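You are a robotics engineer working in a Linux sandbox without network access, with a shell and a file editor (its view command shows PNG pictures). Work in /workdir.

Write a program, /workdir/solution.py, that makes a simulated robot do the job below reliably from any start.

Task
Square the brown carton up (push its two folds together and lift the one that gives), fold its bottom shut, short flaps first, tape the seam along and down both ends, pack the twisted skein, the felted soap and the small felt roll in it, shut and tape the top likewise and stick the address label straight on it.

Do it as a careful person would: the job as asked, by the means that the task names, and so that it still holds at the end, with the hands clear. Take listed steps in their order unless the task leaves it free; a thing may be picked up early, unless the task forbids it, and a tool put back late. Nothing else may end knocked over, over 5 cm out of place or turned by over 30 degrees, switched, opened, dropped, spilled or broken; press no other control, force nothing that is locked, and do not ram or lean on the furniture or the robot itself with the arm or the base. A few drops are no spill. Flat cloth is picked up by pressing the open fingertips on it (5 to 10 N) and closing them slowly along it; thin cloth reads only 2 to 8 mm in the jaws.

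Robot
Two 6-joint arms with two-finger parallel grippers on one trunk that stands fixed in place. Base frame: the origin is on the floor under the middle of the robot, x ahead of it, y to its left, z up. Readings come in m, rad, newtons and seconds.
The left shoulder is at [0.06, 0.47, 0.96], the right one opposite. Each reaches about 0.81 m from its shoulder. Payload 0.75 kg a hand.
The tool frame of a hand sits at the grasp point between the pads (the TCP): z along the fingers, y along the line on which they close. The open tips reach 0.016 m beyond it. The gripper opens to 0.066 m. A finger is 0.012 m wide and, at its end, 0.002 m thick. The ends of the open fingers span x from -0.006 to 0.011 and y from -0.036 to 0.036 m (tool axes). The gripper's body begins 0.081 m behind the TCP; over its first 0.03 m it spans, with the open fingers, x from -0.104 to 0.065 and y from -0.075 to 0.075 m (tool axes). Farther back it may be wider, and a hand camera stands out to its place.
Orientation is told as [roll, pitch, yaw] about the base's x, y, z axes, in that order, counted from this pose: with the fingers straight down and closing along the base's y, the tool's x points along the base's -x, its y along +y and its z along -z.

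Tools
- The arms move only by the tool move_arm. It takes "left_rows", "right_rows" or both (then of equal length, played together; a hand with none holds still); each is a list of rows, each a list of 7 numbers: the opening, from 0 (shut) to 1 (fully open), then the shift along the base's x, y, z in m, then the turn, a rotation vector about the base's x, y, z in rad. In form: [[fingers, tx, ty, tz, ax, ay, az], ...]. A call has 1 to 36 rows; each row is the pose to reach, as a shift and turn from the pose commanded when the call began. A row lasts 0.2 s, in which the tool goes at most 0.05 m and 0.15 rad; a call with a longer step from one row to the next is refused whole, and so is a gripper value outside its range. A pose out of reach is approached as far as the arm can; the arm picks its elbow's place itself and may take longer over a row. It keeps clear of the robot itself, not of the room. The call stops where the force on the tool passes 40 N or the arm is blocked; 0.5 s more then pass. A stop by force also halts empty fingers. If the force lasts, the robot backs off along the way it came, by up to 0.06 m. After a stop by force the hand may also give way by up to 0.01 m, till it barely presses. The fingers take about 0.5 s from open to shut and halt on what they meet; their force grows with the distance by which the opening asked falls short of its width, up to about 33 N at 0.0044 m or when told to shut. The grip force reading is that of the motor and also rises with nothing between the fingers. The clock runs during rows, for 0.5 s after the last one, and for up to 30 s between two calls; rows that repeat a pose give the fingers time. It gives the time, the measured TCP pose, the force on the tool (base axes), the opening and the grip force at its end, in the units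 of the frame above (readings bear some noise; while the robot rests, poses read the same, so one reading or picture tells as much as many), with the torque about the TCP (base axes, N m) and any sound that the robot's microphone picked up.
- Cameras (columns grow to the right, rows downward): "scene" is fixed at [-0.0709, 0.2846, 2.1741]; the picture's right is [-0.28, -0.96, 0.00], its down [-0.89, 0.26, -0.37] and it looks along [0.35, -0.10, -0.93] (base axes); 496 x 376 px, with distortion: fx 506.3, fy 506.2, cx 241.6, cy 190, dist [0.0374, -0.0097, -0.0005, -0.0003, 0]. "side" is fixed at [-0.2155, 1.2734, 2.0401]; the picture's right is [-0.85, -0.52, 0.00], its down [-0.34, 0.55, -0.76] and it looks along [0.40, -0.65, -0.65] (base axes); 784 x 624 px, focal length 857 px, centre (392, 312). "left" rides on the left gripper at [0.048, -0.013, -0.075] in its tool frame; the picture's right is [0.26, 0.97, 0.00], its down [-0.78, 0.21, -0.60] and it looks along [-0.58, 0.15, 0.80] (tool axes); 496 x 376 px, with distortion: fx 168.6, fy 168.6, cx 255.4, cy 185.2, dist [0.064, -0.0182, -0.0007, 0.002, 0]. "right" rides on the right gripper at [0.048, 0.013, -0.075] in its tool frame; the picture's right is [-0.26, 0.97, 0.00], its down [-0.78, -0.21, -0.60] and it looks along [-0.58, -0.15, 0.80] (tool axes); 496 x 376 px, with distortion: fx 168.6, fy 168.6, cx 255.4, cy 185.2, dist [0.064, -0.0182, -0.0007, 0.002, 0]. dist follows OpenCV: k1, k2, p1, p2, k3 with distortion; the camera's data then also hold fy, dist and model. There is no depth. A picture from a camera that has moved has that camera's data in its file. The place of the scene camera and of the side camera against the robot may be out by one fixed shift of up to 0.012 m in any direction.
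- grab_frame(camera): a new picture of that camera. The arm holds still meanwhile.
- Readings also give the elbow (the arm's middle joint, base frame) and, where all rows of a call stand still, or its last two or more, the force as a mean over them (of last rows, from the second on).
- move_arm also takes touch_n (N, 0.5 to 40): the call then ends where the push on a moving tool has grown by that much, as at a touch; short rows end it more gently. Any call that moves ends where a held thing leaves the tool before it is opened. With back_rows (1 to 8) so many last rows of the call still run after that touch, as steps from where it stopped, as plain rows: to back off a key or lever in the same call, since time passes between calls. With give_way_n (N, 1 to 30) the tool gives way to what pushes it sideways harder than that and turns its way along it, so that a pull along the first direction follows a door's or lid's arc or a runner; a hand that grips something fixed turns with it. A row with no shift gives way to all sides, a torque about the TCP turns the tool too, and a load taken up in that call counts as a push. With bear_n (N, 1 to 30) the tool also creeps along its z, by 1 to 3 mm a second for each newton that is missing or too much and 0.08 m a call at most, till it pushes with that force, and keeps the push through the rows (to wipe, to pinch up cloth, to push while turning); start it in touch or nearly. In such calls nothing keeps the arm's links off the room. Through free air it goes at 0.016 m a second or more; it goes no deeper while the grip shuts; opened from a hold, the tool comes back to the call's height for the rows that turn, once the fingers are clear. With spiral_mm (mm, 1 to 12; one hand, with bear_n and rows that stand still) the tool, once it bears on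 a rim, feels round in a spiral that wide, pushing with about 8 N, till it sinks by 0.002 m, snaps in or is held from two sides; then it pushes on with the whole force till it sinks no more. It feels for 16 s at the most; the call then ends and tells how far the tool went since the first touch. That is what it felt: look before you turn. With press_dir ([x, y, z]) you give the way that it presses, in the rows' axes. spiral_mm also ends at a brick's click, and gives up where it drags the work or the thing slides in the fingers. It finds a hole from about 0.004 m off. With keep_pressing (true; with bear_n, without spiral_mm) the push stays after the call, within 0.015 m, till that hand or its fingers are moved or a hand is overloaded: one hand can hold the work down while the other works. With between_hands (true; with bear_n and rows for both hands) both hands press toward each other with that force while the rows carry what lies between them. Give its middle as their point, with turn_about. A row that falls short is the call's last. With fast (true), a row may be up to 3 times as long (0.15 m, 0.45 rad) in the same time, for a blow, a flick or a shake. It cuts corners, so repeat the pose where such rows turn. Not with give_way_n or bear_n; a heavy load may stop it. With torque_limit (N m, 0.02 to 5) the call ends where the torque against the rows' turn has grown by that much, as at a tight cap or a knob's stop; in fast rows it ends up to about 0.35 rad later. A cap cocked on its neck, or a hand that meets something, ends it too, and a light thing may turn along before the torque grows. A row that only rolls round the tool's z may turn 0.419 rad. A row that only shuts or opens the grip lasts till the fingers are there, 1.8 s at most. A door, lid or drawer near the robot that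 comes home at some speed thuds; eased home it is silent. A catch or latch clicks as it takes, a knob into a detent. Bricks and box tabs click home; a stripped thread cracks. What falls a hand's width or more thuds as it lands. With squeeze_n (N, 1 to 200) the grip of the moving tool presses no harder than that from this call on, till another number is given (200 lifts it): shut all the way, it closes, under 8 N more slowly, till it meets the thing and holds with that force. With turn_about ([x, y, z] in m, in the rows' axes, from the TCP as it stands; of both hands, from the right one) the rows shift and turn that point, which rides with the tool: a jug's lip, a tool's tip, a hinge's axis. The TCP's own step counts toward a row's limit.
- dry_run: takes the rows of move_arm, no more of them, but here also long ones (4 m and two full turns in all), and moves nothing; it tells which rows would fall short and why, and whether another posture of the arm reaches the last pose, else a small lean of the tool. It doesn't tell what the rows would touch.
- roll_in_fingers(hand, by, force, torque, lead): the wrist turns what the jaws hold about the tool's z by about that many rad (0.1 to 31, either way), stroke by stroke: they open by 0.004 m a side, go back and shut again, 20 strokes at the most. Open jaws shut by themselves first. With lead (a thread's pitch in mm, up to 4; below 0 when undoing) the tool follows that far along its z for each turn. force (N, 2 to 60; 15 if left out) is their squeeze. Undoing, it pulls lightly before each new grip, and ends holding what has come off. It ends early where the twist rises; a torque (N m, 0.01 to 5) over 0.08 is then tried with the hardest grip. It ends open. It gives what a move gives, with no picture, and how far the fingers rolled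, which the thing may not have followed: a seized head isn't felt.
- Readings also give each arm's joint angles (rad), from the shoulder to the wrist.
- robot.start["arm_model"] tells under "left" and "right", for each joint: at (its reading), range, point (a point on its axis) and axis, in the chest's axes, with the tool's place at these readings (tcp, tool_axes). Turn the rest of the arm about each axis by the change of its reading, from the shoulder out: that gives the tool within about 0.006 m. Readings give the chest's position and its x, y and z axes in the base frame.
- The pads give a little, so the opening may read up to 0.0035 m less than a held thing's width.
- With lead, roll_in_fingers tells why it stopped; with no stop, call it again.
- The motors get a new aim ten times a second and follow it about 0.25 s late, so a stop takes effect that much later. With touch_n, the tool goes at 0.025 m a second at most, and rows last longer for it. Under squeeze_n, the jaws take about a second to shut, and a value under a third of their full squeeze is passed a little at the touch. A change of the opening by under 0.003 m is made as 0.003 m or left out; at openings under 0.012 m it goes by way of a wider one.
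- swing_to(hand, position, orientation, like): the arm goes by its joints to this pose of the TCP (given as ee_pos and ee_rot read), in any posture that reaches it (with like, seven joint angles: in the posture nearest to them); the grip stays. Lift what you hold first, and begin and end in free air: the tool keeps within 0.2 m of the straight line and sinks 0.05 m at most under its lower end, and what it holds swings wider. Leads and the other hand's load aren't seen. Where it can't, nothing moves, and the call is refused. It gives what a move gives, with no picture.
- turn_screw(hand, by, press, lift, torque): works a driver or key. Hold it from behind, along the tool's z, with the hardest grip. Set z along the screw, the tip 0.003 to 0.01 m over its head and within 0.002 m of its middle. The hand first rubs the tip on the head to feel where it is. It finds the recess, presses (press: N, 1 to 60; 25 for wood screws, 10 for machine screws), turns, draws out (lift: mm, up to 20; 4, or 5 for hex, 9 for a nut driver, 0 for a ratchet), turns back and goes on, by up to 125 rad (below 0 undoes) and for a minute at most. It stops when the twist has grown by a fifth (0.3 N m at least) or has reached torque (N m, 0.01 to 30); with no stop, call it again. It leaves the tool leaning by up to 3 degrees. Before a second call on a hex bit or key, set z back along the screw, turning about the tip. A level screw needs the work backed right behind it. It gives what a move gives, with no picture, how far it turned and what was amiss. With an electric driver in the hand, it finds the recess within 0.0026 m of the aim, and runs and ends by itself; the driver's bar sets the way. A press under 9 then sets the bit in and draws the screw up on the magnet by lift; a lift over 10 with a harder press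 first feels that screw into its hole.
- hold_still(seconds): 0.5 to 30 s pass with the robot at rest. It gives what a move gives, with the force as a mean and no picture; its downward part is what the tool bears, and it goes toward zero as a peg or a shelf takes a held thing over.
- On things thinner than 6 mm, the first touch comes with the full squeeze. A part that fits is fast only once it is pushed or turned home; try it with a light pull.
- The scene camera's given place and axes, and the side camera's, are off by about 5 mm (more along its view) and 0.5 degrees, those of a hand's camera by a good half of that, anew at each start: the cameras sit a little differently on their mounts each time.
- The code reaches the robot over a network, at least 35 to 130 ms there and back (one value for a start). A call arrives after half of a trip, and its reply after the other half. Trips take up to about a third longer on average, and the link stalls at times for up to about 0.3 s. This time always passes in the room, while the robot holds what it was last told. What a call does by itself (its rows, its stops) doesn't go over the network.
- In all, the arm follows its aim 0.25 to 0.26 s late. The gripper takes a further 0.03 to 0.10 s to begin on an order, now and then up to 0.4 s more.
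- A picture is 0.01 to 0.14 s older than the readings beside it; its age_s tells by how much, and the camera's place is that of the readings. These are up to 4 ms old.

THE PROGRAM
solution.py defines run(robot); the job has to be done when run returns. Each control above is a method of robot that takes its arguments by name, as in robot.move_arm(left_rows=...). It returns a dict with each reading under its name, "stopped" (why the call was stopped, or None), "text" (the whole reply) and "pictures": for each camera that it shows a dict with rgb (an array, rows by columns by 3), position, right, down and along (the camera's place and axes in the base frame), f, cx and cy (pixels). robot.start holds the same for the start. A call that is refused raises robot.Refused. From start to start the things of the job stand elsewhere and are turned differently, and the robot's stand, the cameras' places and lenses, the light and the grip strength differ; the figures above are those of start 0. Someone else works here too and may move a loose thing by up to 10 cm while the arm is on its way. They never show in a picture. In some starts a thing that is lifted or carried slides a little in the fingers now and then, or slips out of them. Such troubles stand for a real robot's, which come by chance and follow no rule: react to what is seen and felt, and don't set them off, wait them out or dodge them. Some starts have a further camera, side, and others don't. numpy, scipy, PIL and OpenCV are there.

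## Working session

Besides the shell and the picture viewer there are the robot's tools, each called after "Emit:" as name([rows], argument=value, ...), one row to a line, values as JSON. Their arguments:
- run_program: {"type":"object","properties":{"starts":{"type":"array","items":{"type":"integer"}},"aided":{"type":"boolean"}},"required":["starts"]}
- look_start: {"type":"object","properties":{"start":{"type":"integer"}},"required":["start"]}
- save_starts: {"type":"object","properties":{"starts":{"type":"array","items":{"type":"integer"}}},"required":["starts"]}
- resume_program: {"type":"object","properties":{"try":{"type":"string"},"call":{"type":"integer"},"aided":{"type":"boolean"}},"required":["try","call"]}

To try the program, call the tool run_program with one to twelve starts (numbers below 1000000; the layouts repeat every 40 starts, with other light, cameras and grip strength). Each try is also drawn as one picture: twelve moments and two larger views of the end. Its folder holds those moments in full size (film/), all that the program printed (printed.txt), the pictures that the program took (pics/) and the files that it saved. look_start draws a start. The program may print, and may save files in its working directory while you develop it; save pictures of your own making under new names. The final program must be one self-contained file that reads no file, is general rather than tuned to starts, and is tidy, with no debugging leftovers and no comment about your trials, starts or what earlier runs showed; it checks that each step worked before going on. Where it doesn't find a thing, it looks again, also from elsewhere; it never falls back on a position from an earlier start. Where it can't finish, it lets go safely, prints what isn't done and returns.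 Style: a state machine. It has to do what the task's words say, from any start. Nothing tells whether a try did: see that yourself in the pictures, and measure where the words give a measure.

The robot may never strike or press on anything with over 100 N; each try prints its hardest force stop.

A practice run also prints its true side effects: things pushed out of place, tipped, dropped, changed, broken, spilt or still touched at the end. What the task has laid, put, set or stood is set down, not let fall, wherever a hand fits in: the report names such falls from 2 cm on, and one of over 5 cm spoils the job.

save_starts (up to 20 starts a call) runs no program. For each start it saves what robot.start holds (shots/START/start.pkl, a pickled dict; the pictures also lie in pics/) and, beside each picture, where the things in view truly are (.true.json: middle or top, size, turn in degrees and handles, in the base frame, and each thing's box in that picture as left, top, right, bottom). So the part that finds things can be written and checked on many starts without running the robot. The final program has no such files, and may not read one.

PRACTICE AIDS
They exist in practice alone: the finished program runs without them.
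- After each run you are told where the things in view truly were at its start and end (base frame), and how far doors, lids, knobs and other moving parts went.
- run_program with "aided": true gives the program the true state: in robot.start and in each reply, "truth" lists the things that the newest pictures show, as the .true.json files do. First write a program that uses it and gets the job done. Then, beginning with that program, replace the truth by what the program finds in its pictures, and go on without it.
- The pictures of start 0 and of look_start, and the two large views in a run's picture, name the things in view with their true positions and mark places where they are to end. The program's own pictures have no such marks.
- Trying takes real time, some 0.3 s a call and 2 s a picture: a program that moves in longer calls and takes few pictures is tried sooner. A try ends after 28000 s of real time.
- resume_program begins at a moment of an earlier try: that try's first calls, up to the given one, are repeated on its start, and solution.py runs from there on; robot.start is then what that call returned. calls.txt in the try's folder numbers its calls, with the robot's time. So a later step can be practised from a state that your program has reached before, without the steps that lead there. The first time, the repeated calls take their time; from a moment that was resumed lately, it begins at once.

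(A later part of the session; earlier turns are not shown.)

View /workdir/shots/0/pics/000_side.png

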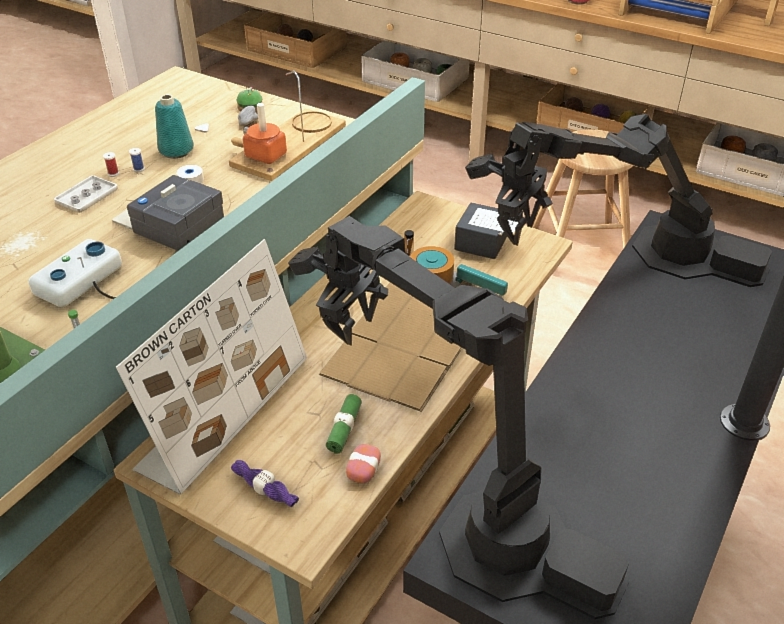

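```bash
cd /workdir; mkdir -p tmp; python3 -c "
from PIL import Image
import os
for k in range(2):
    W=Image.new('RGB',(496*4,376*3))
    for i in range(12):
        W.paste(Image.open(f'shots/{k*12+i}/pics/000_scene.png').resize((496,376)),((i%4)*496,(i//4)*376))
    W.save(f'tmp/m{k}.png')
im=Image.open('shots/0/pics/000_side.png').crop((100,180,580,520)).resize((1440,1020),Image.LANCZOS); im.save('tmp/a.png')
import pickle
for s in range(40):
    st=pickle.load(open(f'shots/{s}/start.pkl','rb'))
    print(s,{c:(p['rgb'].shape[:2],round(p['f'])) for c,p in st['pictures'].items()}, st['pictures']['scene']['position'], st['chest position'], st['arm_model']['left']['point'][1], st['left_ee_pos'], st['right_ee_pos'])
"
```

```text
0 {'scene': ((376, 496), 506), 'right': ((376, 496), 169), 'left': ((376, 496), 169), 'side': ((624, 784), 857)} [-0.0709  0.2846  2.1741] [0.0, -0.0, 0.96] [0.06, 0.47, 0.0] [0.4337, 0.3368, 1.0366] [0.2877, -0.0244, 1.0755]
1 {'scene': ((376, 496), 359), 'right': ((376, 496), 169), 'left': ((376, 496), 169), 'side': ((624, 784), 857)} [0.5203 0.0163 1.8671] [0.0, 0.0, 0.9602] [0.06, 0.47, 0.0] [0.3356, 0.3389, 0.9858] [0.3515, -0.0128, 0.9693]
2 {'scene': ((376, 496), 320), 'right': ((376, 496), 169), 'left': ((376, 496), 169), 'side': ((624, 784), 816)} [0.0047 0.2058 1.8388] [0.0001, 0.0001, 0.9601] [0.06, 0.47, 0.0] [0.3822, 0.3587, 0.9894] [0.2871, -0.0164, 1.0168]
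3 {'scene': ((376, 496), 503), 'right': ((376, 496), 169), 'left': ((376, 496), 169), 'side': ((624, 784), 647)} [-0.1867 -0.2724  2.1689] [-0.0, 0.0001, 0.9599] [0.06, 0.47, 0.0] [0.3405, 0.3028, 1.0166] [0.3521, -0.0039, 0.9854]
4 {'scene': ((376, 496), 363), 'right': ((376, 496), 169), 'left': ((376, 496), 169), 'side': ((624, 784), 737)} [0.0569 0.0866 1.8217] [-0.0, -0.0001, 0.9601] [0.06, 0.47, 0.0] [0.3486, 0.4081, 1.0039] [0.283, 0.0518, 0.946]
5 {'scene': ((376, 496), 394), 'right': ((376, 496), 169), 'left': ((376, 496), 169), 'side': ((624, 784), 857)} [0.5136 0.0718 1.8998] [-0.0001, 0.0, 0.96] [0.06, 0.47, 0.0] [0.2943, 0.4552, 1.065] [0.2841, 0.042, 0.9466]
6 {'scene': ((376, 496), 278), 'right': ((376, 496), 169), 'left': ((376, 496), 169), 'side': ((624, 784), 630)} [0.4959 0.1727 1.8831] [-0.0001, 0.0001, 0.9599] [0.06, 0.47, 0.0] [0.4221, 0.3147, 1.0094] [0.2878, -0.002, 1.0001]
7 {'scene': ((376, 496), 374), 'right': ((376, 496), 169), 'left': ((376, 496), 169), 'side': ((624, 784), 688)} [0.0309 0.1637 1.8629] [0.0, -0.0002, 0.96] [0.06, 0.47, 0.0] [0.4044, 0.2793, 0.9924] [0.3497, -0.0436, 1.0244]
8 {'scene': ((376, 496), 373), 'right': ((376, 496), 169), 'left': ((376, 496), 169), 'side': ((624, 784), 857)} [0.1901 0.0411 1.8989] [-0.0002, -0.0001, 0.9601] [0.06, 0.47, 0.0] [0.3929, 0.3653, 1.0624] [0.2868, -0.0284, 1.0561]
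9 {'scene': ((376, 496), 337), 'right': ((376, 496), 169), 'left': ((376, 496), 169), 'side': ((624, 784), 857)} [0.1638 0.1044 1.8599] [-0.0001, 0.0, 0.9601] [0.06, 0.47, 0.0] [0.3407, 0.2877, 0.9752] [0.286, -0.0303, 1.0661]
10 {'scene': ((376, 496), 377), 'right': ((376, 496), 169), 'left': ((376, 496), 169), 'side': ((624, 784), 857)} [0.0157 0.1024 1.8454] [-0.0001, -0.0, 0.9602] [0.06, 0.47, 0.0] [0.4218, 0.2984, 0.97] [0.347, -0.0572, 0.9753]
11 {'scene': ((376, 496), 314), 'right': ((376, 496), 169), 'left': ((376, 496), 169), 'side': ((624, 784), 771)} [0.4505 0.13   1.9216] [0.0001, -0.0001, 0.96] [0.06, 0.47, 0.0] [0.337, 0.3917, 1.054] [0.2888, 0.0024, 1.0416]
12 {'scene': ((376, 496), 368), 'right': ((376, 496), 169), 'left': ((376, 496), 169), 'side': ((624, 784), 708)} [0.0427 0.1714 1.8521] [0.0001, 0.0001, 0.96] [0.06, 0.47, 0.0] [0.4056, 0.3817, 1.0539] [0.2827, -0.0566, 1.045]
13 {'scene': ((376, 496), 506), 'right': ((376, 496), 169), 'left': ((376, 496), 169), 'side': ((624, 784), 757)} [-0.0406  0.1732  2.2063] [0.0001, -0.0001, 0.96] [0.06, 0.47, 0.0] [0.3562, 0.415, 1.0679] [0.2856, 0.0245, 0.9466]
14 {'scene': ((376, 496), 271), 'right': ((376, 496), 169), 'left': ((376, 496), 169), 'side': ((624, 784), 500)} [0.1728 0.3889 1.8387] [0.0001, -0.0001, 0.96] [0.06, 0.47, 0.0] [0.3246, 0.4768, 1.0278] [0.2832, 0.051, 0.9465]
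15 {'scene': ((376, 496), 286), 'right': ((376, 496), 169), 'left': ((376, 496), 169), 'side': ((624, 784), 857)} [0.4025 0.0341 1.89  ] [0.0001, -0.0, 0.9599] [0.06, 0.47, 0.0] [0.3628, 0.2045, 0.9746] [0.3732, -0.1841, 0.9984]
16 {'scene': ((376, 496), 310), 'right': ((376, 496), 169), 'left': ((376, 496), 169), 'side': ((624, 784), 752)} [ 0.4414 -0.1922  1.8636] [-0.0, -0.0, 0.96] [0.06, 0.47, 0.0] [0.4816, 0.332, 0.9844] [0.3338, -0.1115, 1.0102]
17 {'scene': ((376, 496), 429), 'right': ((376, 496), 169), 'left': ((376, 496), 169), 'side': ((624, 784), 857)} [0.0597 0.1141 1.8522] [0.0001, 0.0001, 0.96] [0.06, 0.47, 0.0] [0.373, 0.2864, 1.0664] [0.3325, -0.1159, 1.0229]
18 {'scene': ((376, 496), 506), 'right': ((376, 496), 169), 'left': ((376, 496), 169), 'side': ((624, 784), 752)} [1.000e-04 4.850e-01 2.143e+00] [-0.0001, -0.0001, 0.9599] [0.06, 0.47, 0.0] [0.3552, 0.4028, 1.0519] [0.2853, 0.0306, 0.9469]
19 {'scene': ((376, 496), 506), 'right': ((376, 496), 169), 'left': ((376, 496), 169), 'side': ((624, 784), 857)} [-0.0946  0.0813  2.1531] [-0.0001, -0.0001, 0.9599] [0.06, 0.47, 0.0] [0.3076, 0.1751, 1.0617] [0.3312, -0.1203, 1.0211]
20 {'scene': ((376, 496), 340), 'right': ((376, 496), 169), 'left': ((376, 496), 169), 'side': ((624, 784), 590)} [0.1084 0.055  1.8262] [-0.0, 0.0, 0.96] [0.06, 0.47, 0.0] [0.3936, 0.4393, 1.0096] [0.3508, -0.0251, 0.9809]
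21 {'scene': ((376, 496), 376), 'right': ((376, 496), 169), 'left': ((376, 496), 169), 'side': ((624, 784), 857)} [0.2086 0.0304 1.8902] [-0.0001, 0.0001, 0.9599] [0.06, 0.47, 0.0] [0.4209, 0.3067, 1.0415] [0.3471, -0.0587, 0.9771]
22 {'scene': ((376, 496), 283), 'right': ((376, 496), 169), 'left': ((376, 496), 169), 'side': ((624, 784), 857)} [ 0.3655 -0.0127  1.8621] [-0.0001, 0.0, 0.9598] [0.06, 0.47, 0.0] [0.3204, 0.4406, 1.0247] [0.2847, 0.0368, 0.9472]
23 {'scene': ((376, 496), 506), 'right': ((376, 496), 169), 'left': ((376, 496), 169), 'side': ((624, 784), 702)} [-0.0487  0.0401  2.197 ] [0.0001, 0.0, 0.9601] [0.06, 0.47, 0.0] [0.3977, 0.302, 1.0279] [0.283, -0.0528, 1.0502]
24 {'scene': ((376, 496), 284), 'right': ((376, 496), 169), 'left': ((376, 496), 169), 'side': ((624, 784), 857)} [0.4595 0.1745 1.89  ] [-0.0, -0.0, 0.96] [0.06, 0.47, 0.0] [0.3244, 0.3271, 1.0206] [0.2859, 0.0322, 0.9465]
25 {'scene': ((376, 496), 383), 'right': ((376, 496), 169), 'left': ((376, 496), 169), 'side': ((624, 784), 539)} [0.1004 0.0378 1.8314] [0.0, -0.0002, 0.96] [0.06, 0.47, 0.0] [0.3865, 0.3762, 1.0494] [0.2857, -0.0379, 1.0694]
26 {'scene': ((376, 496), 502), 'right': ((376, 496), 169), 'left': ((376, 496), 169), 'side': ((624, 784), 516)} [0.0885 0.2271 2.1252] [-0.0001, 0.0, 0.9602] [0.06, 0.47, 0.0] [0.3947, 0.3654, 1.006] [0.2874, 0.0086, 0.9477]
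27 {'scene': ((376, 496), 407), 'right': ((376, 496), 169), 'left': ((376, 496), 169), 'side': ((624, 784), 692)} [0.1049 0.0146 1.8705] [-0.0002, 0.0001, 0.9599] [0.06, 0.47, 0.0] [0.3805, 0.3258, 1.0628] [0.2884, -0.0055, 1.0382]
28 {'scene': ((376, 496), 321), 'right': ((376, 496), 169), 'left': ((376, 496), 169), 'side': ((624, 784), 587)} [0.1122 0.1408 1.8406] [-0.0002, -0.0002, 0.96] [0.06, 0.47, 0.0] [0.4114, 0.2745, 1.0319] [0.3499, -0.0414, 1.0144]
29 {'scene': ((376, 496), 337), 'right': ((376, 496), 169), 'left': ((376, 496), 169), 'side': ((624, 784), 610)} [0.0872 0.2031 1.8658] [0.0001, -0.0, 0.96] [0.06, 0.47, 0.0] [0.3544, 0.412, 1.0589] [0.2839, 0.0451, 0.9466]
30 {'scene': ((376, 496), 356), 'right': ((376, 496), 169), 'left': ((376, 496), 169), 'side': ((624, 784), 601)} [0.0824 0.1129 1.8252] [-0.0001, -0.0002, 0.96] [0.06, 0.47, 0.0] [0.4197, 0.2971, 0.9745] [0.287, -0.0255, 1.0098]
31 {'scene': ((376, 496), 278), 'right': ((376, 496), 169), 'left': ((376, 496), 169), 'side': ((624, 784), 857)} [ 0.5751 -0.1974  1.905 ] [0.0002, 0.0, 0.9602] [0.06, 0.47, 0.0] [0.3943, 0.3042, 1.0197] [0.3462, -0.0658, 0.9727]
32 {'scene': ((376, 496), 506), 'right': ((376, 496), 169), 'left': ((376, 496), 169), 'side': ((624, 784), 772)} [-0.0022  0.0243  2.1859] [-0.0, -0.0001, 0.9599] [0.06, 0.47, 0.0] [0.3367, 0.3324, 1.0256] [0.2885, -0.0006, 1.066]
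33 {'scene': ((376, 496), 445), 'right': ((376, 496), 169), 'left': ((376, 496), 169), 'side': ((624, 784), 857)} [ 0.4272 -0.0047  2.2342] [0.0001, 0.0, 0.9599] [0.06, 0.47, 0.0] [0.4636, 0.2818, 0.9711] [0.3872, -0.1522, 0.9484]
34 {'scene': ((376, 496), 441), 'right': ((376, 496), 169), 'left': ((376, 496), 169), 'side': ((624, 784), 749)} [0.2022 0.3211 1.8044] [0.0, 0.0001, 0.9599] [0.06, 0.47, 0.0] [0.3289, 0.3489, 1.0083] [0.287, 0.0151, 0.9478]
35 {'scene': ((376, 496), 389), 'right': ((376, 496), 169), 'left': ((376, 496), 169), 'side': ((624, 784), 857)} [0.103  0.0123 1.8674] [-0.0001, 0.0001, 0.9601] [0.06, 0.47, 0.0] [0.3871, 0.424, 1.0468] [0.3518, 0.0013, 0.982]
36 {'scene': ((376, 496), 271), 'right': ((376, 496), 169), 'left': ((376, 496), 169), 'side': ((624, 784), 857)} [0.4141 0.1174 1.896 ] [0.0002, -0.0001, 0.9599] [0.06, 0.47, 0.0] [0.3449, 0.285, 1.0801] [0.3486, -0.05, 0.9984]
37 {'scene': ((376, 496), 506), 'right': ((376, 496), 169), 'left': ((376, 496), 169), 'side': ((624, 784), 723)} [0.0185 0.2186 2.1388] [-0.0, 0.0001, 0.9599] [0.06, 0.47, 0.0] [0.3165, 0.1579, 1.0739] [0.2767, -0.0792, 1.0419]
38 {'scene': ((376, 496), 378), 'right': ((376, 496), 169), 'left': ((376, 496), 169), 'side': ((624, 784), 857)} [0.4888 0.163  2.2371] [-0.0, -0.0, 0.96] [0.06, 0.47, 0.0] [0.3203, 0.1481, 1.0396] [0.3313, -0.1187, 1.0216]
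39 {'scene': ((376, 496), 506), 'right': ((376, 496), 169), 'left': ((376, 496), 169), 'side': ((624, 784), 857)} [0.5448 0.1233 2.2218] [-0.0001, -0.0001, 0.9601] [0.06, 0.47, 0.0] [0.3865, 0.3093, 1.0544] [0.3407, -0.0879, 1.0243]
```

View /workdir/tmp/m0.png

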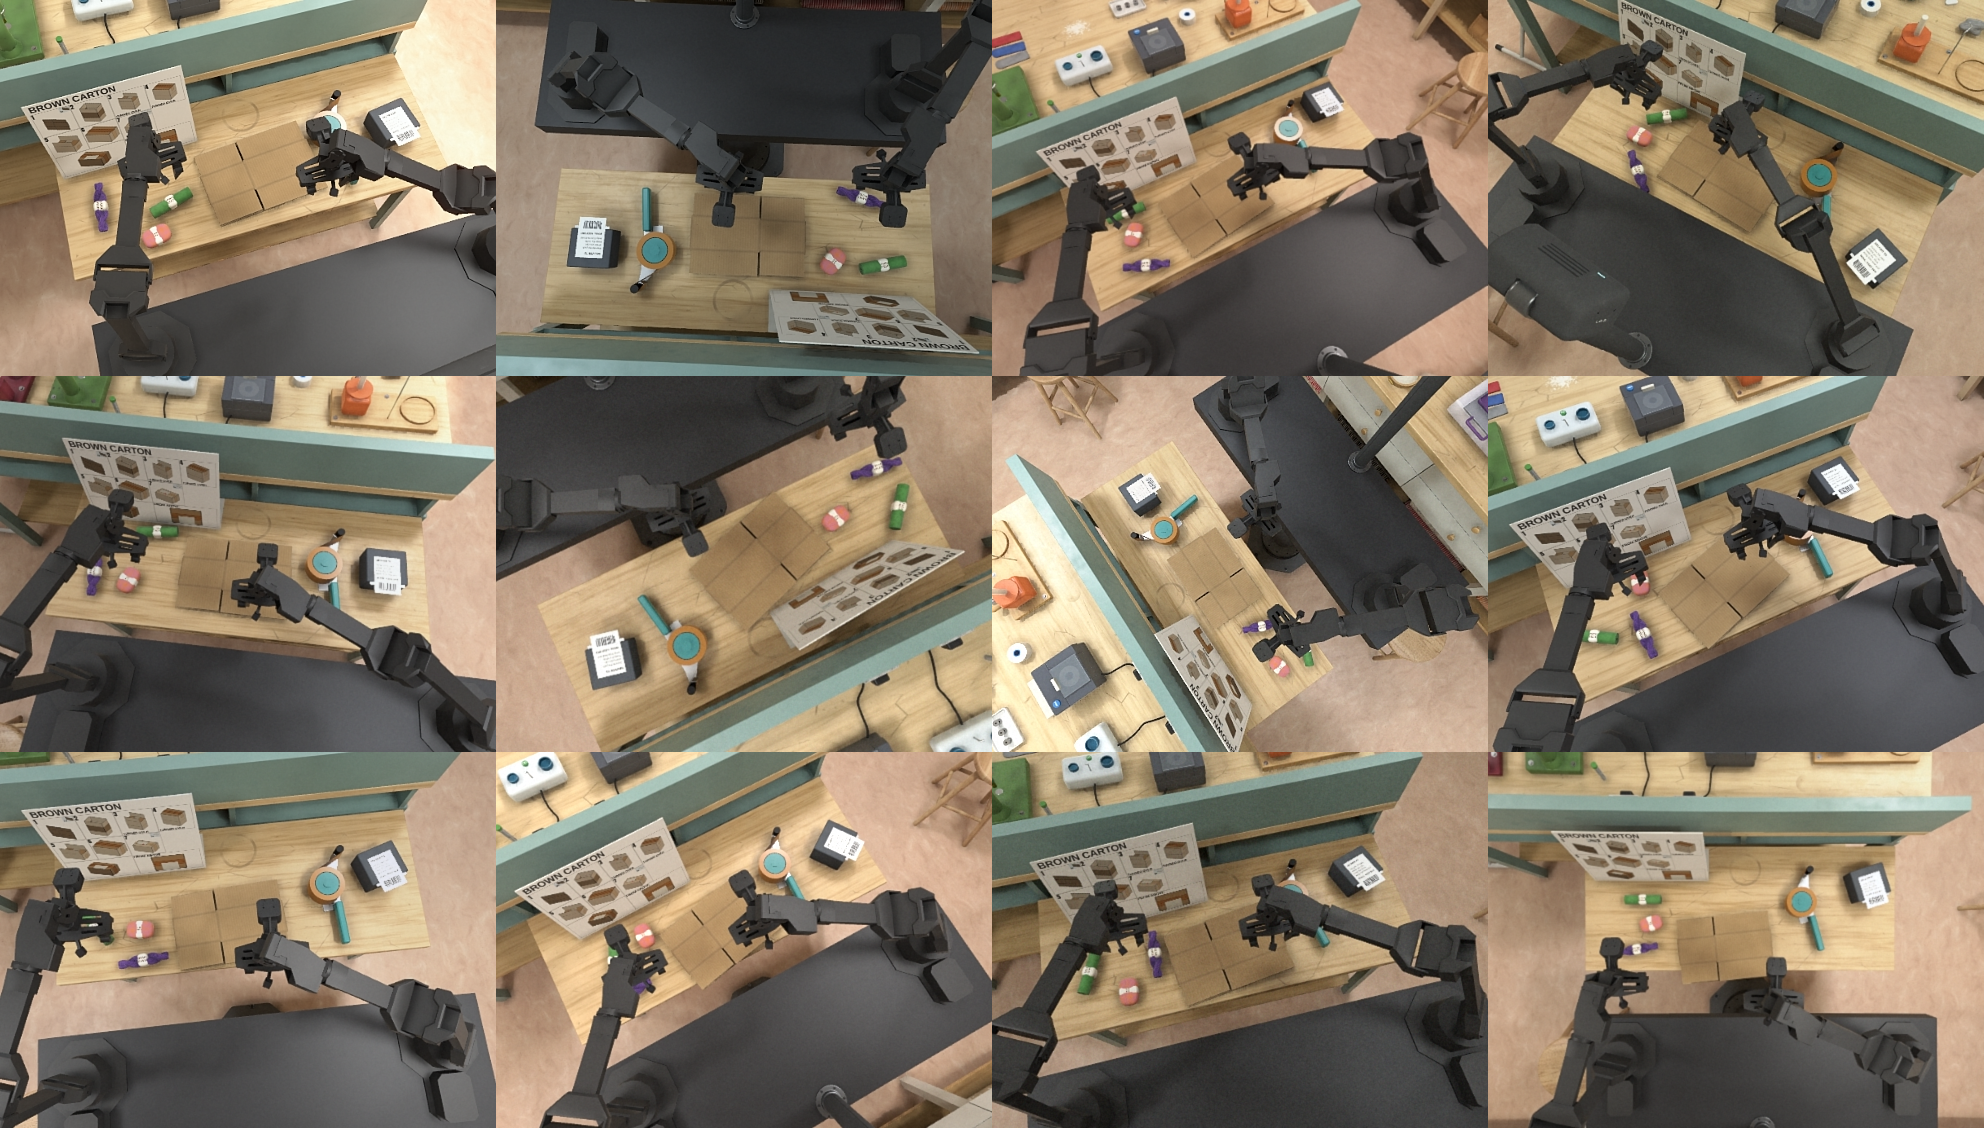

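View /workdir/tmp/a.png

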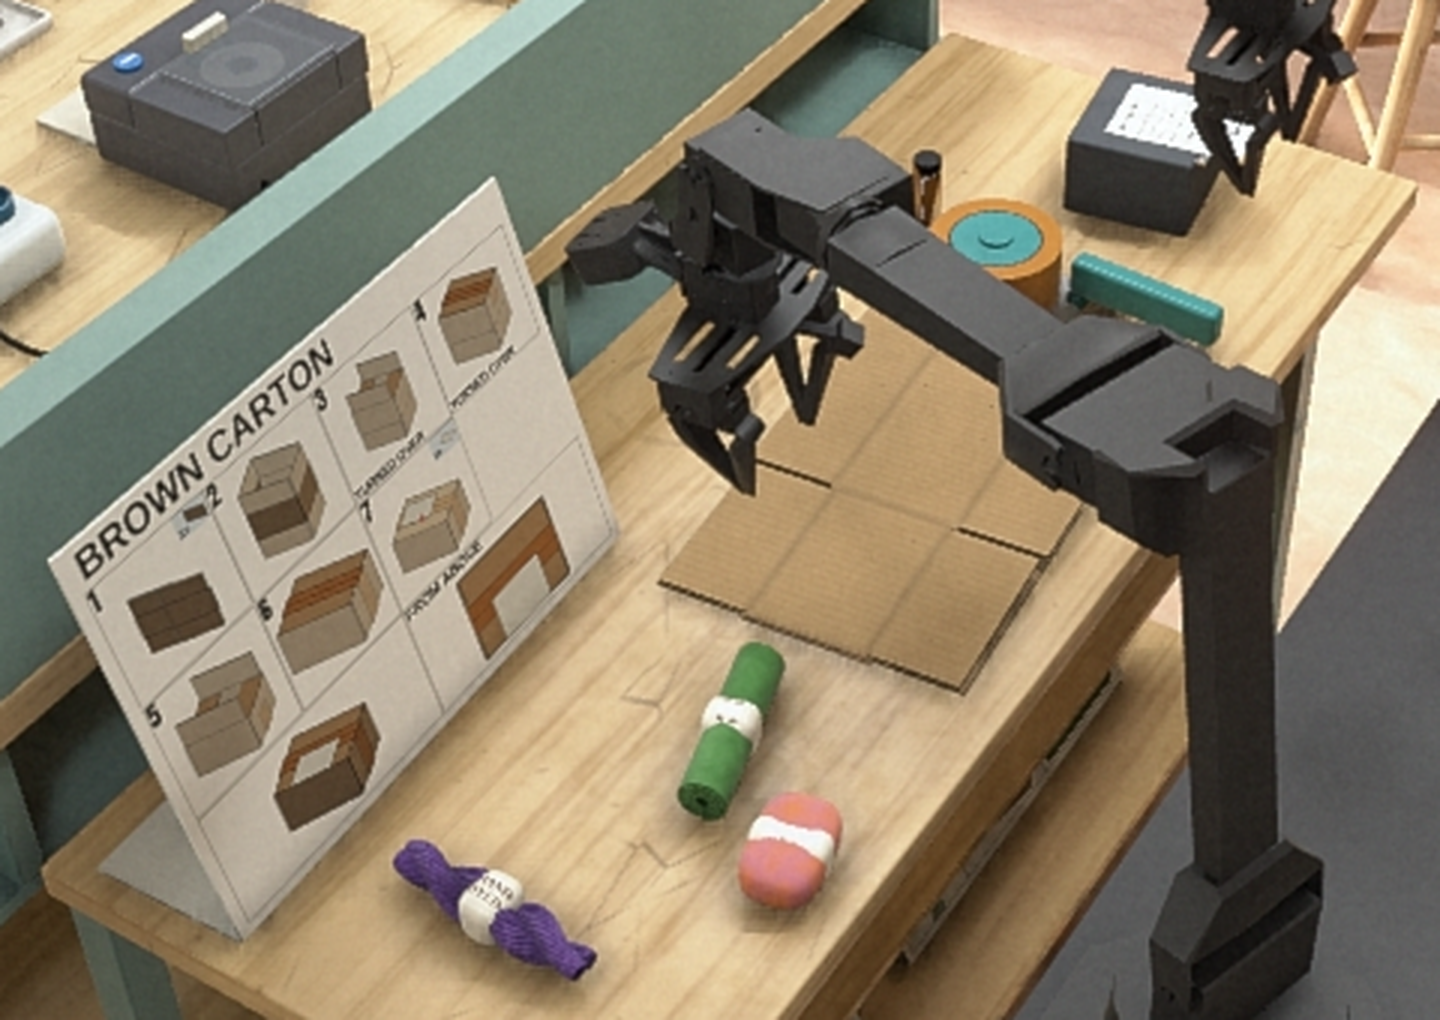

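```bash
mkdir -p /workdir/dev && cd /workdir/dev && cat > base.py <<'EOF'
import math, time
import numpy as np
import cv2
from scipy.spatial.transform import Rotation as Rot
from scipy.optimize import least_squares

np.set_printoptions(precision=4, suppress=True, linewidth=200)
X, Y, Z = np.eye(3)
DOWN = np.diag([-1.0, 1.0, -1.0])
rad = math.radians


def vec(*a):
    return np.array(a, float)


def unit(v):
    v = np.asarray(v, float)
    return v / np.linalg.norm(v)


def rot(axis, angle):
    return Rot.from_rotvec(unit(axis) * angle).as_matrix()


def rotvec(R):
    return Rot.from_matrix(R).as_rotvec()


def tool(z, x=None, y=None):
    z = unit(z)
    if x is not None:
        x = unit(np.asarray(x, float) - z * np.dot(x, z))
        return np.column_stack([x, np.cross(z, x), z])
    y = unit(np.asarray(y, float) - z * np.dot(y, z))
    return np.column_stack([np.cross(y, z), y, z])


class Arm:
    def __init__(self, name, start):
        self.name = name
        m = start["arm_model"][name]
        keep = [0, 1, 3, 4, 5, 6]
        self.q0 = np.array(m["at"])[keep]
        self.range = np.array(m["range"])[keep]
        self.point = np.array(m["point"])[keep] + np.array(start["chest position"])
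        self.axis = np.array([unit(m["axis"][k]) for k in keep])
        self.tcp0 = np.array(m["tcp"]) + np.array(start["chest position"])
        self.R0 = Rot.from_matrix(np.array(m["tool_axes"]).T).as_matrix()
        self.read(start)
        self.cp, self.cR, self.grip = self.p.copy(), self.R.copy(), 1.0

    def read(self, r):
        n = self.name
        self.p = np.array(r[n + "_ee_pos"], float)
        self.R = Rot.from_euler("xyz", r[n + "_ee_rot"]).as_matrix() @ DOWN
        self.force = np.array(r[n + "_force"], float)
        self.torque = np.array(r[n + "_wrist_torque"], float)
        self.width = r[n + "_width"]
        self.q = np.array(r[n + "_joint angles"], float)[[0, 1, 3, 4, 5, 6]]

    def fk(self, q):
        R, t = np.eye(3), np.zeros(3)
        pts, axs = [], []
        for k in range(6):
            pts.append(R @ self.point[k] + t)
            axs.append(R @ self.axis[k])
            Rk = cv2.Rodrigues(self.axis[k] * (q[k] - self.q0[k]))[0]
            t = t + R @ (self.point[k] - Rk @ self.point[k])
            R = R @ Rk
        return R @ self.tcp0 + t, R @ self.R0, np.array(pts), np.array(axs)

    def ik(self, p, R, q=None):
        q = (self.q if q is None else q).copy()
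        for _ in range(60):
            fp, fR, pts, axs = self.fk(q)
            e = np.r_[p - fp, 0.2 * cv2.Rodrigues(R @ fR.T)[0].ravel()]
            if np.linalg.norm(e) < 2e-4:
                break
            J = np.vstack([np.cross(axs, fp - pts).T, 0.2 * axs.T])
            dq = J.T @ np.linalg.solve(J @ J.T + 1e-4 * np.eye(6), e)
            q = np.clip(q + dq / max(1, np.abs(dq).max() / 0.3), self.range[:, 0], self.range[:, 1])
        return q, float(np.linalg.norm(e))


class Bot:
    def __init__(self, robot):
        self.robot = robot
        self.L, self.R = Arm("left", robot.start), Arm("right", robot.start)
        self.last = robot.start
        self.n = 0

    def take(self, r):
        self.last = r
        self.n += 1
        self.L.read(r)
        self.R.read(r)
        return r

    def go(self, L=None, R=None, step=0.04, turn=0.13, **kw):
        """L, R: lists of (p, R, grip) way points, None keeps the former."""
        ways = {a: ([w] if isinstance(w, tuple) else list(w)) for a, w in ((self.L, L), (self.R, R)) if w is not None}
        n = max(len(w) for w in ways.values())
        rows = {a: [] for a in ways}
        cur = {a: (a.cp, a.cR, a.grip) for a in ways}
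        for i in range(n):
            nxt = {}
            for a, w in ways.items():
                g = tuple(w[min(i, len(w) - 1)]) + (None, None)
                nxt[a] = tuple(c if v is None else v for c, v in zip(cur[a], g))
            m = max(max(np.linalg.norm(nxt[a][0] - cur[a][0]) / step, np.linalg.norm(rotvec(nxt[a][1] @ cur[a][1].T)) / turn) for a in ways)
            m = max(1, math.ceil(m - 1e-6))
            for a in ways:
                (p0, R0, _), (p1, R1, g1) = cur[a], nxt[a]
                rv = rotvec(R1 @ R0.T)
                for k in range(1, m + 1):
                    rows[a].append((p0 + (p1 - p0) * k / m, Rot.from_rotvec(rv * k / m).as_matrix() @ R0, g1))
            cur = nxt
        total = len(next(iter(rows.values())))
        for s in range(0, total, 36):
            args = {}
            for a in ways:
                args[a.name + "_rows"] = [[float(g), *map(float, p - a.cp), *map(float, rotvec(Rm @ a.cR.T))] for p, Rm, g in rows[a][s:s + 36]]
            r = self.take(self.robot.move_arm(**args, **kw))
            for a in ways:
                a.cp, a.cR, a.grip = rows[a][s:s + 36][-1]
            if r["stopped"]:
                print("STOPPED", r["stopped"])
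                for a in ways:
                    a.cp, a.cR = a.p.copy(), a.R.copy()
                break
        return r

    def look(self, cam):
        return self.take(self.robot.grab_frame(camera=cam))["pictures"][cam]

    def show(self, tag=""):
        for a in (self.L, self.R):
            print(f"[{self.n}] {tag} {a.name} p {a.p} err {(a.p - a.cp) * 1000} rerr {np.degrees(rotvec(a.R @ a.cR.T)).round(1)} F {a.force} w {a.width}")
EOF
cat > e1.py <<'EOF'
def run(robot):
    b = Bot(robot)
    def cam_pose(arm, eye, at, xdir):
        s = -1 if arm is b.L else 1
        al = unit([-0.58, -0.15 * s, 0.80]); cpos = vec(0.048, 0.013 * s, -0.075)
        A = tool(al, x=X); B = tool(vec(*at) - vec(*eye), x=xdir)
        R = B @ A.T
        return vec(*eye) - R @ cpos, R
    r = b.go(L=(vec(0.40, 0.42, 0.98), DOWN), R=(vec(0.42, -0.2, 0.92), DOWN))
    print(r["text"]); print(r.keys(), r["pictures"].keys()); b.show()
    r = robot.grab_frame(camera="right"); print(r["text"], r.keys())
    b.go(L=cam_pose(b.L, (0.45, 0.42, 1.0), (0.72, 0.42, 0.95), -Z), R=(vec(0.58, -0.17, 0.85), DOWN)); b.show()
    b.look("left"); b.look("right")
    b.go(L=cam_pose(b.L, (0.52, 0.52, 0.96), (0.72, 0.52, 0.93), -Z), R=(vec(0.60, -0.22, 0.84), rot(Y, -0.3) @ DOWN)); b.show()
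    b.look("left"); b.look("right")
    b.go(L=cam_pose(b.L, (0.52, 0.33, 0.96), (0.72, 0.33, 0.93), -Z), R=(vec(0.46, -0.2, 0.85), DOWN)); b.show()
    b.look("left"); b.look("right")
    b.go(L=cam_pose(b.L, (0.52, 0.42, 0.88), (0.72, 0.42, 0.83), -Z), R=(vec(0.46, -0.385, 0.88), DOWN)); b.show()
    b.look("left"); b.look("right")
    b.go(L=(vec(0.40, 0.42, 0.98), DOWN), R=(vec(0.38, -0.385, 0.86), rot(Y, -0.4) @ DOWN)); b.show()
    b.look("right")
    b.go(L=(vec(0.45, 0.28, 0.80), rot(Z, -1.2) @ DOWN)); b.show()
    b.look("left"); b.look("scene"); b.look("side")
EOF
cat base.py e1.py > ../solution.py
```

```text
(no output)
```

Emit:
run_program(starts=[0], aided=true)

```text
start 0: the program crashed; ended at 4 s after 4 calls; force stops 0; side effects: none; picture: runs/003_start0/film.png
truly, at the start (base frame, m): brown carton middle [0.495, 0.122, 0.742], turned -85.0 degrees; twisted skein middle [0.518, 0.536, 0.758], turned 175.0 degrees; brown carton inside top [0.451, 0.119, 0.813], turned -85.0 degrees; felted soap middle [0.387, 0.399, 0.756], turned 102.0 degrees; small felt roll middle [0.474, 0.335, 0.759], turned -74.0 degrees; address label middle [0.499, -0.385, 0.815], turned -81.0 degrees; leaflet middle [0.709, 0.42, 0.887], turned -88.0 degrees; brown carton left bottom flap middle [0.41, 0.15, 0.748], turned to 0.0 degrees (shut 90.0, open 0.0); brown carton left wall middle [0.492, 0.157, 0.748], turned to 2.0 degrees (shut 90.0, open 0.0); brown carton back bottom flap middle [0.421, -0.024, 0.751], turned to 0.0 degrees (shut 90.0, open 0.0); brown carton left top flap middle [0.574, 0.164, 0.748], turned to 0.0 degrees (shut 90.0, open 0.0); brown carton front bottom flap middle [0.409, 0.115, 0.742], turned to 0.0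 degrees (shut 90.0, open 0.0); brown carton front top flap middle [0.581, 0.13, 0.742], turned to 0.0 degrees (shut 90.0, open 0.0); brown carton back wall middle [0.507, -0.017, 0.751], turned to 178.0 degrees (shut 90.0, open 0.0); teal tape gun middle [0.531, -0.195, 0.769], turned -3.0 degrees; brown carton back top flap middle [0.593, -0.01, 0.751], turned to 0.0 degrees (shut 90.0, open 0.0)
truly, at the end (base frame, m): brown carton middle [0.495, 0.122, 0.742], turned -85.0 degrees; twisted skein middle [0.518, 0.536, 0.758], turned 175.0 degrees; brown carton inside top [0.451, 0.119, 0.813], turned -85.0 degrees; felted soap middle [0.387, 0.399, 0.756], turned 102.0 degrees; small felt roll middle [0.474, 0.335, 0.759], turned -74.0 degrees; address label middle [0.499, -0.385, 0.815], turned -81.0 degrees; teal tape gun middle [0.531, -0.195, 0.769], turned -3.0 degrees; brown carton right top flap middle [0.592, -0.045, 0.744], turned to -0.0 degrees (shut 90.0, open 0.0); brown carton right wall middle [0.51, -0.052, 0.744], turned to 2.0 degrees (shut 90.0, open 0.0); brown carton back top flap middle [0.593, -0.01, 0.751], turned to 0.0 degrees (shut 90.0, open 0.0); brown carton back wall middle [0.507, -0.017, 0.751], turned to 178.0 degrees (shut 90.0, open 0.0); leaflet middle [0.709, 0.42, 0.887], turned -88.0 degrees; label feeder middle [0.525, -0.38, 0.777], turned -81.0 degrees; brown carton back bottom flap middle [0.421, -0.024, 0.751], turned to 0.0 degrees (shut 90.0, open 0.0); brown carton front top flap middle [0.581, 0.13, 0.742], turned to 0.0 degrees (shut 90.0, open 0.0); brown carton left top flap middle [0.574, 0.164, 0.748], turned to 0.0 degrees (shut 90.0, open 0.0)
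truly, parts that move: brown carton left bottom flap turns from 90 (shut) to 0 (open) degrees: 0 at the start, 0 to 0 on the way, 0 at the end; brown carton left wall turns from 90 (shut) to 0 (open) degrees: 2 at the start, 2 to 2 on the way, 2 at the end; brown carton back bottom flap turns from 90 (shut) to 0 (open) degrees: 0 at the start, 0 to 0 on the way, 0 at the end; brown carton left top flap turns from 90 (shut) to 0 (open) degrees: 0 at the start, 0 to 0 on the way, 0 at the end; brown carton front bottom flap turns from 90 (shut) to 0 (open) degrees: 0 at the start, 0 to 0 on the way, 0 at the end; brown carton front top flap turns from 90 (shut) to 0 (open) degrees: 0 at the start, 0 to 0 on the way, 0 at the end; brown carton back wall turns from 90 (shut) to 0 (open) degrees: 178 at the start, 178 to 178 on the way, 178 at the end; brown carton back top flap turns from 90 (shut) to 0 (open) degrees: 0 at the start, 0 to 0 on the way, 0 at the end
ft_ee_rot: [0.0, 0.009, 0.002]
left_force: [7.4, -1.2, 0.0]
left_wrist_torque: [0.08, 0.1, 0.04]
left_width: 0.0659
left_gripper_force: 0.0
left_joint angles: [0.143, -0.01, 0.0, 1.857, 0.002, 1.306, 0.143]
left_elbow: [0.116, 0.4621, 1.2611]
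right_ee_pos: [0.4197, -0.2045, 0.9281]
right_ee_rot: [0.007, -0.004, -0.007]
right_force: [0.9, 1.3, 2.7]
right_wrist_torque: [-0.14, 0.08, 0.03]
right_width: 0.0659
right_gripper_force: 0.0
right_joint angles: [0.634, 0.356, 0.0, 1.529, 0.005, 1.25, 0.637]
right_elbow: [0.1891, -0.375, 1.22]
left joints allow a turn about the tool's z of: [3.142, -2.793]
right joints allow a turn about the tool's z of: [2.443, -3.665]
chest position: [0.0, -0.0, 0.96]
chest axes: [[1.0, 0.0, 0.0], [0.0, 1.0, 0.0], [0.0, 0.0, 1.0]]
dict_keys(['stopped', 'text', 'time_s', 'left_ee_pos', 'left_ee_rot', 'left_force', 'left_wrist_torque', 'left_width', 'left_gripper_force', 'left_joint angles', 'left_elbow', 'right_ee_pos', 'right_ee_rot', 'right_force', 'right_wrist_torque', 'right_width', 'right_gripper_force', 'right_joint angles', 'right_elbow', "left joints allow a turn about the tool's z of", "right joints allow a turn about the tool's z of", 'chest position', 'chest axes', 'truth', 'pictures']) dict_keys([])
[1]  left p [0.3994 0.4207 0.9795] err [-0.6  0.7 -0.5] rerr [-0.   0.5  0.1] F [ 7.4 -1.2  0. ] w 0.0659
[1]  right p [ 0.4197 -0.2045  0.9281] err [-0.3 -4.5  8.1] rerr [ 0.4 -0.2 -0.4] F [0.9 1.3 2.7] w 0.0659
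taken dict_keys(['stopped', 'text', 'taken', 'truth', 'pictures'])
[2]  left p [0.5365 0.4167 0.9829] err [-0.9128 -2.2557  4.252 ] rerr [-0.3 -0.1 -0.4] F [ 1.1 -0.9  3.1] w 0.0659
[2]  right p [ 0.5778 -0.1721  0.8513] err [-2.2 -2.1  1.3] rerr [ 0.5  0.3 -0.1] F [-8.6 -4.6  0.1] w 0.0659
Traceback (most recent call last):
  File "solution.py", line 152, in run
    b.look("left"); b.look("right")
    ~~~~~~^^^^^^^^
  File "solution.py", line 135, in look
    return self.take(self.robot.grab_frame(camera=cam))["pictures"][cam]
           ~~~~~~~~~^^^^^^^^^^^^^^^^^^^^^^^^^^^^^^^^^^^
  File "solution.py", line 96, in take
    self.L.read(r)
    ~~~~~~~~~~~^^^
  File "solution.py", line 55, in read
    self.p = np.array(r[n + "_ee_pos"], float)
                      ~^^^^^^^^^^^^^^^
KeyError: 'left_ee_pos'
```

```bash
cd /workdir/dev && sed -i 's/return self.take(self.robot.grab_frame(camera=cam))\["pictures"\]\[cam\]/r = self.robot.grab_frame(camera=cam)\n        self.truth = {t["name"]: t for t in r.get("truth", [])}\n        return r["pictures"][cam]/' base.py && sed -i 's/print(r\["text"\]); print(r.keys(), r\["pictures"\].keys()); //; s/print(r\["text"\], r.keys())/print(type(r["truth"]))/' e1.py && cat base.py e1.py > ../solution.py; ls ../runs/003_start0 ../runs/003_start0/*/; cat ../runs/003_start0/calls.txt
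```

```text
../runs/003_start0:
calls.txt
film
film.png
pics
printed.txt
solution.py

../runs/003_start0/film/:
00_0s.png
01_0s.png
02_0s.png
03_0s.png
04_0s.png
05_0s.png
06_4s.png
07_4s.png
08_4s.png
09_4s.png
10_4s.png
11_4s.png

../runs/003_start0/pics/:
000_left.json
000_left.png
000_right.json
000_right.png
000_scene.json
000_scene.png
000_side.json
000_side.png
002_right.json
002_right.png
004_left.json
004_left.png
1 2.0 s move_arm
2 2.1 s grab_frame
3 4.2 s move_arm
4 4.3 s grab_frame
```

Emit:
run_program(starts=[0])

```text
start 0: the program crashed; ended at 2 s after 2 calls; force stops 0; side effects: none; picture: runs/004_start0/film.png
truly, at the start (base frame, m): brown carton middle [0.495, 0.122, 0.742], turned -85.0 degrees; twisted skein middle [0.518, 0.536, 0.758], turned 175.0 degrees; brown carton inside top [0.451, 0.119, 0.813], turned -85.0 degrees; felted soap middle [0.387, 0.399, 0.756], turned 102.0 degrees; small felt roll middle [0.474, 0.335, 0.759], turned -74.0 degrees; address label middle [0.499, -0.385, 0.815], turned -81.0 degrees; leaflet middle [0.709, 0.42, 0.887], turned -88.0 degrees; brown carton left bottom flap middle [0.41, 0.15, 0.748], turned to 0.0 degrees (shut 90.0, open 0.0); brown carton left wall middle [0.492, 0.157, 0.748], turned to 2.0 degrees (shut 90.0, open 0.0); brown carton back bottom flap middle [0.421, -0.024, 0.751], turned to 0.0 degrees (shut 90.0, open 0.0); brown carton left top flap middle [0.574, 0.164, 0.748], turned to 0.0 degrees (shut 90.0, open 0.0); brown carton front bottom flap middle [0.409, 0.115, 0.742], turned to 0.0 degrees (shut 90.0, open 0.0); brown carton front top flap middle [0.581, 0.13, 0.742], turned to 0.0 degrees (shut 90.0, open 0.0); brown carton back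 wall middle [0.507, -0.017, 0.751], turned to 178.0 degrees (shut 90.0, open 0.0); teal tape gun middle [0.531, -0.195, 0.769], turned -3.0 degrees; brown carton back top flap middle [0.593, -0.01, 0.751], turned to 0.0 degrees (shut 90.0, open 0.0)
truly, at the end (base frame, m): brown carton middle [0.495, 0.122, 0.742], turned -85.0 degrees; twisted skein middle [0.518, 0.536, 0.758], turned 175.0 degrees; brown carton inside top [0.451, 0.119, 0.813], turned -85.0 degrees; felted soap middle [0.387, 0.399, 0.756], turned 102.0 degrees; small felt roll middle [0.474, 0.335, 0.759], turned -74.0 degrees; address label middle [0.499, -0.385, 0.815], turned -81.0 degrees; teal tape gun middle [0.531, -0.195, 0.769], turned -3.0 degrees; brown carton right bottom flap middle [0.428, -0.059, 0.744], turned to -0.0 degrees (shut 90.0, open 0.0); label feeder middle [0.525, -0.38, 0.777], turned -81.0 degrees; brown carton back bottom flap middle [0.421, -0.024, 0.751], turned to 0.0 degrees (shut 90.0, open 0.0); brown carton back wall middle [0.507, -0.017, 0.751], turned to 178.0 degrees (shut 90.0, open 0.0); brown carton back top flap middle [0.593, -0.01, 0.751], turned to 0.0 degrees (shut 90.0, open 0.0); leaflet middle [0.709, 0.42, 0.887], turned -88.0 degrees; brown carton left bottom flap middle [0.41, 0.15, 0.748], turned to 0.0 degrees (shut 90.0, open 0.0); brown carton left wall middle [0.492, 0.157, 0.748], turned to 2.0 degrees (shut 90.0, open 0.0); brown carton front bottom flap middle [0.409, 0.115, 0.742], turned to 0.0 degrees (shut 90.0, open 0.0)
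truly, parts that move: brown carton left bottom flap turns from 90 (shut) to 0 (open) degrees: 0 at the start, 0 to 0 on the way, 0 at the end; brown carton left wall turns from 90 (shut) to 0 (open) degrees: 2 at the start, 2 to 2 on the way, 2 at the end; brown carton back bottom flap turns from 90 (shut) to 0 (open) degrees: 0 at the start, 0 to 0 on the way, 0 at the end; brown carton left top flap turns from 90 (shut) to 0 (open) degrees: 0 at the start, 0 to 0 on the way, 0 at the end; brown carton front bottom flap turns from 90 (shut) to 0 (open) degrees: 0 at the start, 0 to 0 on the way, 0 at the end; brown carton front top flap turns from 90 (shut) to 0 (open) degrees: 0 at the start, 0 to 0 on the way, 0 at the end; brown carton back wall turns from 90 (shut) to 0 (open) degrees: 178 at the start, 178 to 178 on the way, 178 at the end; brown carton back top flap turns from 90 (shut) to 0 (open) degrees: 0 at the start, 0 to 0 on the way, 0 at the end
[1]  left p [0.3997 0.4205 0.9799] err [-0.3  0.5 -0.1] rerr [-0.   0.5  0.3] F [ 7.4 -1.2  0. ] w 0.0659
[1]  right p [ 0.4197 -0.2047  0.9282] err [-0.3 -4.7  8.2] rerr [ 0.4 -0.2 -0.3] F [1.2 1.2 2.7] w 0.0659
Traceback (most recent call last):
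  File "solution.py", line 152, in run
    r = robot.grab_frame(camera="right"); print(type(r["truth"]))
                                                     ~^^^^^^^^^
KeyError: 'truth'
```

```bash
cd /workdir/dev && sed -i '/print(type(r\["truth"\]))/d' e1.py && cat base.py e1.py > ../solution.py
```

```text
(no output)
```

Emit:
run_program(starts=[0], aided=true)

```text
start 0: the program ran to its end; ended at 14 s after 19 calls; force stops 0; side effects: none; picture: runs/005_start0/film.png
truly, at the start (base frame, m): brown carton middle [0.495, 0.122, 0.742], turned -85.0 degrees; twisted skein middle [0.518, 0.536, 0.758], turned 175.0 degrees; brown carton inside top [0.451, 0.119, 0.813], turned -85.0 degrees; felted soap middle [0.387, 0.399, 0.756], turned 102.0 degrees; small felt roll middle [0.474, 0.335, 0.759], turned -74.0 degrees; address label middle [0.499, -0.385, 0.815], turned -81.0 degrees; leaflet middle [0.709, 0.42, 0.887], turned -88.0 degrees; brown carton left bottom flap middle [0.41, 0.15, 0.748], turned to 0.0 degrees (shut 90.0, open 0.0); brown carton left wall middle [0.492, 0.157, 0.748], turned to 2.0 degrees (shut 90.0, open 0.0); brown carton back bottom flap middle [0.421, -0.024, 0.751], turned to 0.0 degrees (shut 90.0, open 0.0); brown carton left top flap middle [0.574, 0.164, 0.748], turned to 0.0 degrees (shut 90.0, open 0.0); brown carton front bottom flap middle [0.409, 0.115, 0.742], turned to 0.0 degrees (shut 90.0, open 0.0); brown carton front top flap middle [0.581, 0.13, 0.742], turned to 0.0 degrees (shut 90.0, open 0.0); brown carton back wall middle [0.507, -0.017, 0.751], turned to 178.0 degrees (shut 90.0, open 0.0); teal tape gun middle [0.531, -0.195, 0.769], turned -3.0 degrees; brown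 carton back top flap middle [0.593, -0.01, 0.751], turned to 0.0 degrees (shut 90.0, open 0.0)
truly, at the end (base frame, m): brown carton middle [0.495, 0.122, 0.742], turned -85.0 degrees; twisted skein middle [0.518, 0.536, 0.758], turned 175.0 degrees; brown carton inside top [0.451, 0.119, 0.813], turned -85.0 degrees; felted soap middle [0.387, 0.399, 0.756], turned 102.0 degrees; small felt roll middle [0.474, 0.335, 0.759], turned -74.0 degrees; address label middle [0.499, -0.385, 0.815], turned -81.0 degrees; brown carton left wall middle [0.492, 0.157, 0.748], turned to 2.0 degrees (shut 90.0, open 0.0); brown carton left bottom flap middle [0.41, 0.15, 0.748], turned to 0.0 degrees (shut 90.0, open 0.0); label feeder middle [0.525, -0.38, 0.777], turned -81.0 degrees; brown carton front bottom flap middle [0.409, 0.115, 0.742], turned to 0.0 degrees (shut 90.0, open 0.0); brown carton left top flap middle [0.574, 0.164, 0.748], turned to 0.0 degrees (shut 90.0, open 0.0); brown carton front top flap middle [0.581, 0.13, 0.742], turned to 0.0 degrees (shut 90.0, open 0.0); teal tape gun middle [0.531, -0.195, 0.769], turned -3.0 degrees; leaflet middle [0.709, 0.42, 0.887], turned -88.0 degrees; brown carton back wall middle [0.507, -0.017, 0.751], turned to 178.0 degrees (shut 90.0, open 0.0); brown carton back bottom flap middle [0.421, -0.024, 0.751], turned to 0.0 degrees (shut 90.0, open 0.0)
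truly, parts that move: brown carton left bottom flap turns from 90 (shut) to 0 (open) degrees: 0 at the start, 0 to 0 on the way, 0 at the end; brown carton left wall turns from 90 (shut) to 0 (open) degrees: 2 at the start, 2 to 2 on the way, 2 at the end; brown carton back bottom flap turns from 90 (shut) to 0 (open) degrees: 0 at the start, 0 to 0 on the way, 0 at the end; brown carton left top flap turns from 90 (shut) to 0 (open) degrees: 0 at the start, 0 to 0 on the way, 0 at the end; brown carton front bottom flap turns from 90 (shut) to 0 (open) degrees: 0 at the start, 0 to 0 on the way, 0 at the end; brown carton front top flap turns from 90 (shut) to 0 (open) degrees: 0 at the start, 0 to 0 on the way, 0 at the end; brown carton back wall turns from 90 (shut) to 0 (open) degrees: 178 at the start, 178 to 178 on the way, 178 at the end; brown carton back top flap turns from 90 (shut) to 0 (open) degrees: 0 at the start, 0 to 0 on the way, 0 at the end
[1]  left p [0.3994 0.4207 0.9795] err [-0.6  0.7 -0.5] rerr [-0.   0.5  0.1] F [ 7.4 -1.2  0. ] w 0.0659
[1]  right p [ 0.4197 -0.2045  0.9281] err [-0.3 -4.5  8.1] rerr [ 0.4 -0.2 -0.4] F [0.9 1.3 2.7] w 0.0659
[2]  left p [0.5361 0.4176 0.9822] err [-1.3128 -1.3557  3.552 ] rerr [-0.3 -0.2 -0.4] F [0.3 0.3 3. ] w 0.0659
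[2]  right p [ 0.5782 -0.1717  0.8527] err [-1.8 -1.7  2.7] rerr [ 0.6  0.2 -0.1] F [-7.3 -3.9  0.1] w 0.0659
[3]  left p [0.604  0.5196 0.9426] err [-4.0922  0.6443  0.9487] rerr [-0.5  0.1 -0.1] F [-6.1 -2.1  1.2] w 0.0659
[3]  right p [ 0.5966 -0.2231  0.8298] err [ -3.4  -3.1 -10.2] rerr [0.2 1.4 0.3] F [10.9  5.2 -3. ] w 0.0659
[4]  left p [0.6045 0.3269 0.9386] err [-3.5922 -2.0557 -3.0513] rerr [-0.5  0.5 -0.3] F [-6.1  1.8  0.5] w 0.0659
[4]  right p [ 0.4593 -0.2047  0.8432] err [-0.7 -4.7 -6.8] rerr [0.2 0.4 0.3] F [ 7.7  6.  -2.4] w 0.0659
[5]  left p [0.6057 0.4204 0.8569] err [-0.2254  1.4443  3.6157] rerr [-0.3 -0.8 -0.1] F [ 1.  -0.6  1.6] w 0.0659
[5]  right p [ 0.4595 -0.3854  0.8788] err [-0.5 -0.4 -1.2] rerr [ 0.7  0.6 -0.3] F [ 7.5  1.5 -2.4] w 0.0659
[6]  left p [0.3982 0.4195 0.9734] err [-1.8 -0.5 -6.6] rerr [-0.4  0.6  0.1] F [ 1.3  0.8 -3.7] w 0.0659
[6]  right p [ 0.3783 -0.3867  0.8652] err [-1.7 -1.7  5.2] rerr [0.7 0.6 0. ] F [ 5.   0.9 -1.7] w 0.0659
[7]  left p [0.4435 0.2832 0.802 ] err [-6.5  3.2  2. ] rerr [-0.3  1.2  0.3] F [-4.1  1.7  2.2] w 0.0659
[7]  right p [ 0.378  -0.387   0.8651] err [-2.  -2.   5.1] rerr [0.6 0.5 0.2] F [ 5.9  0.9 -1.2] w 0.0659
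```

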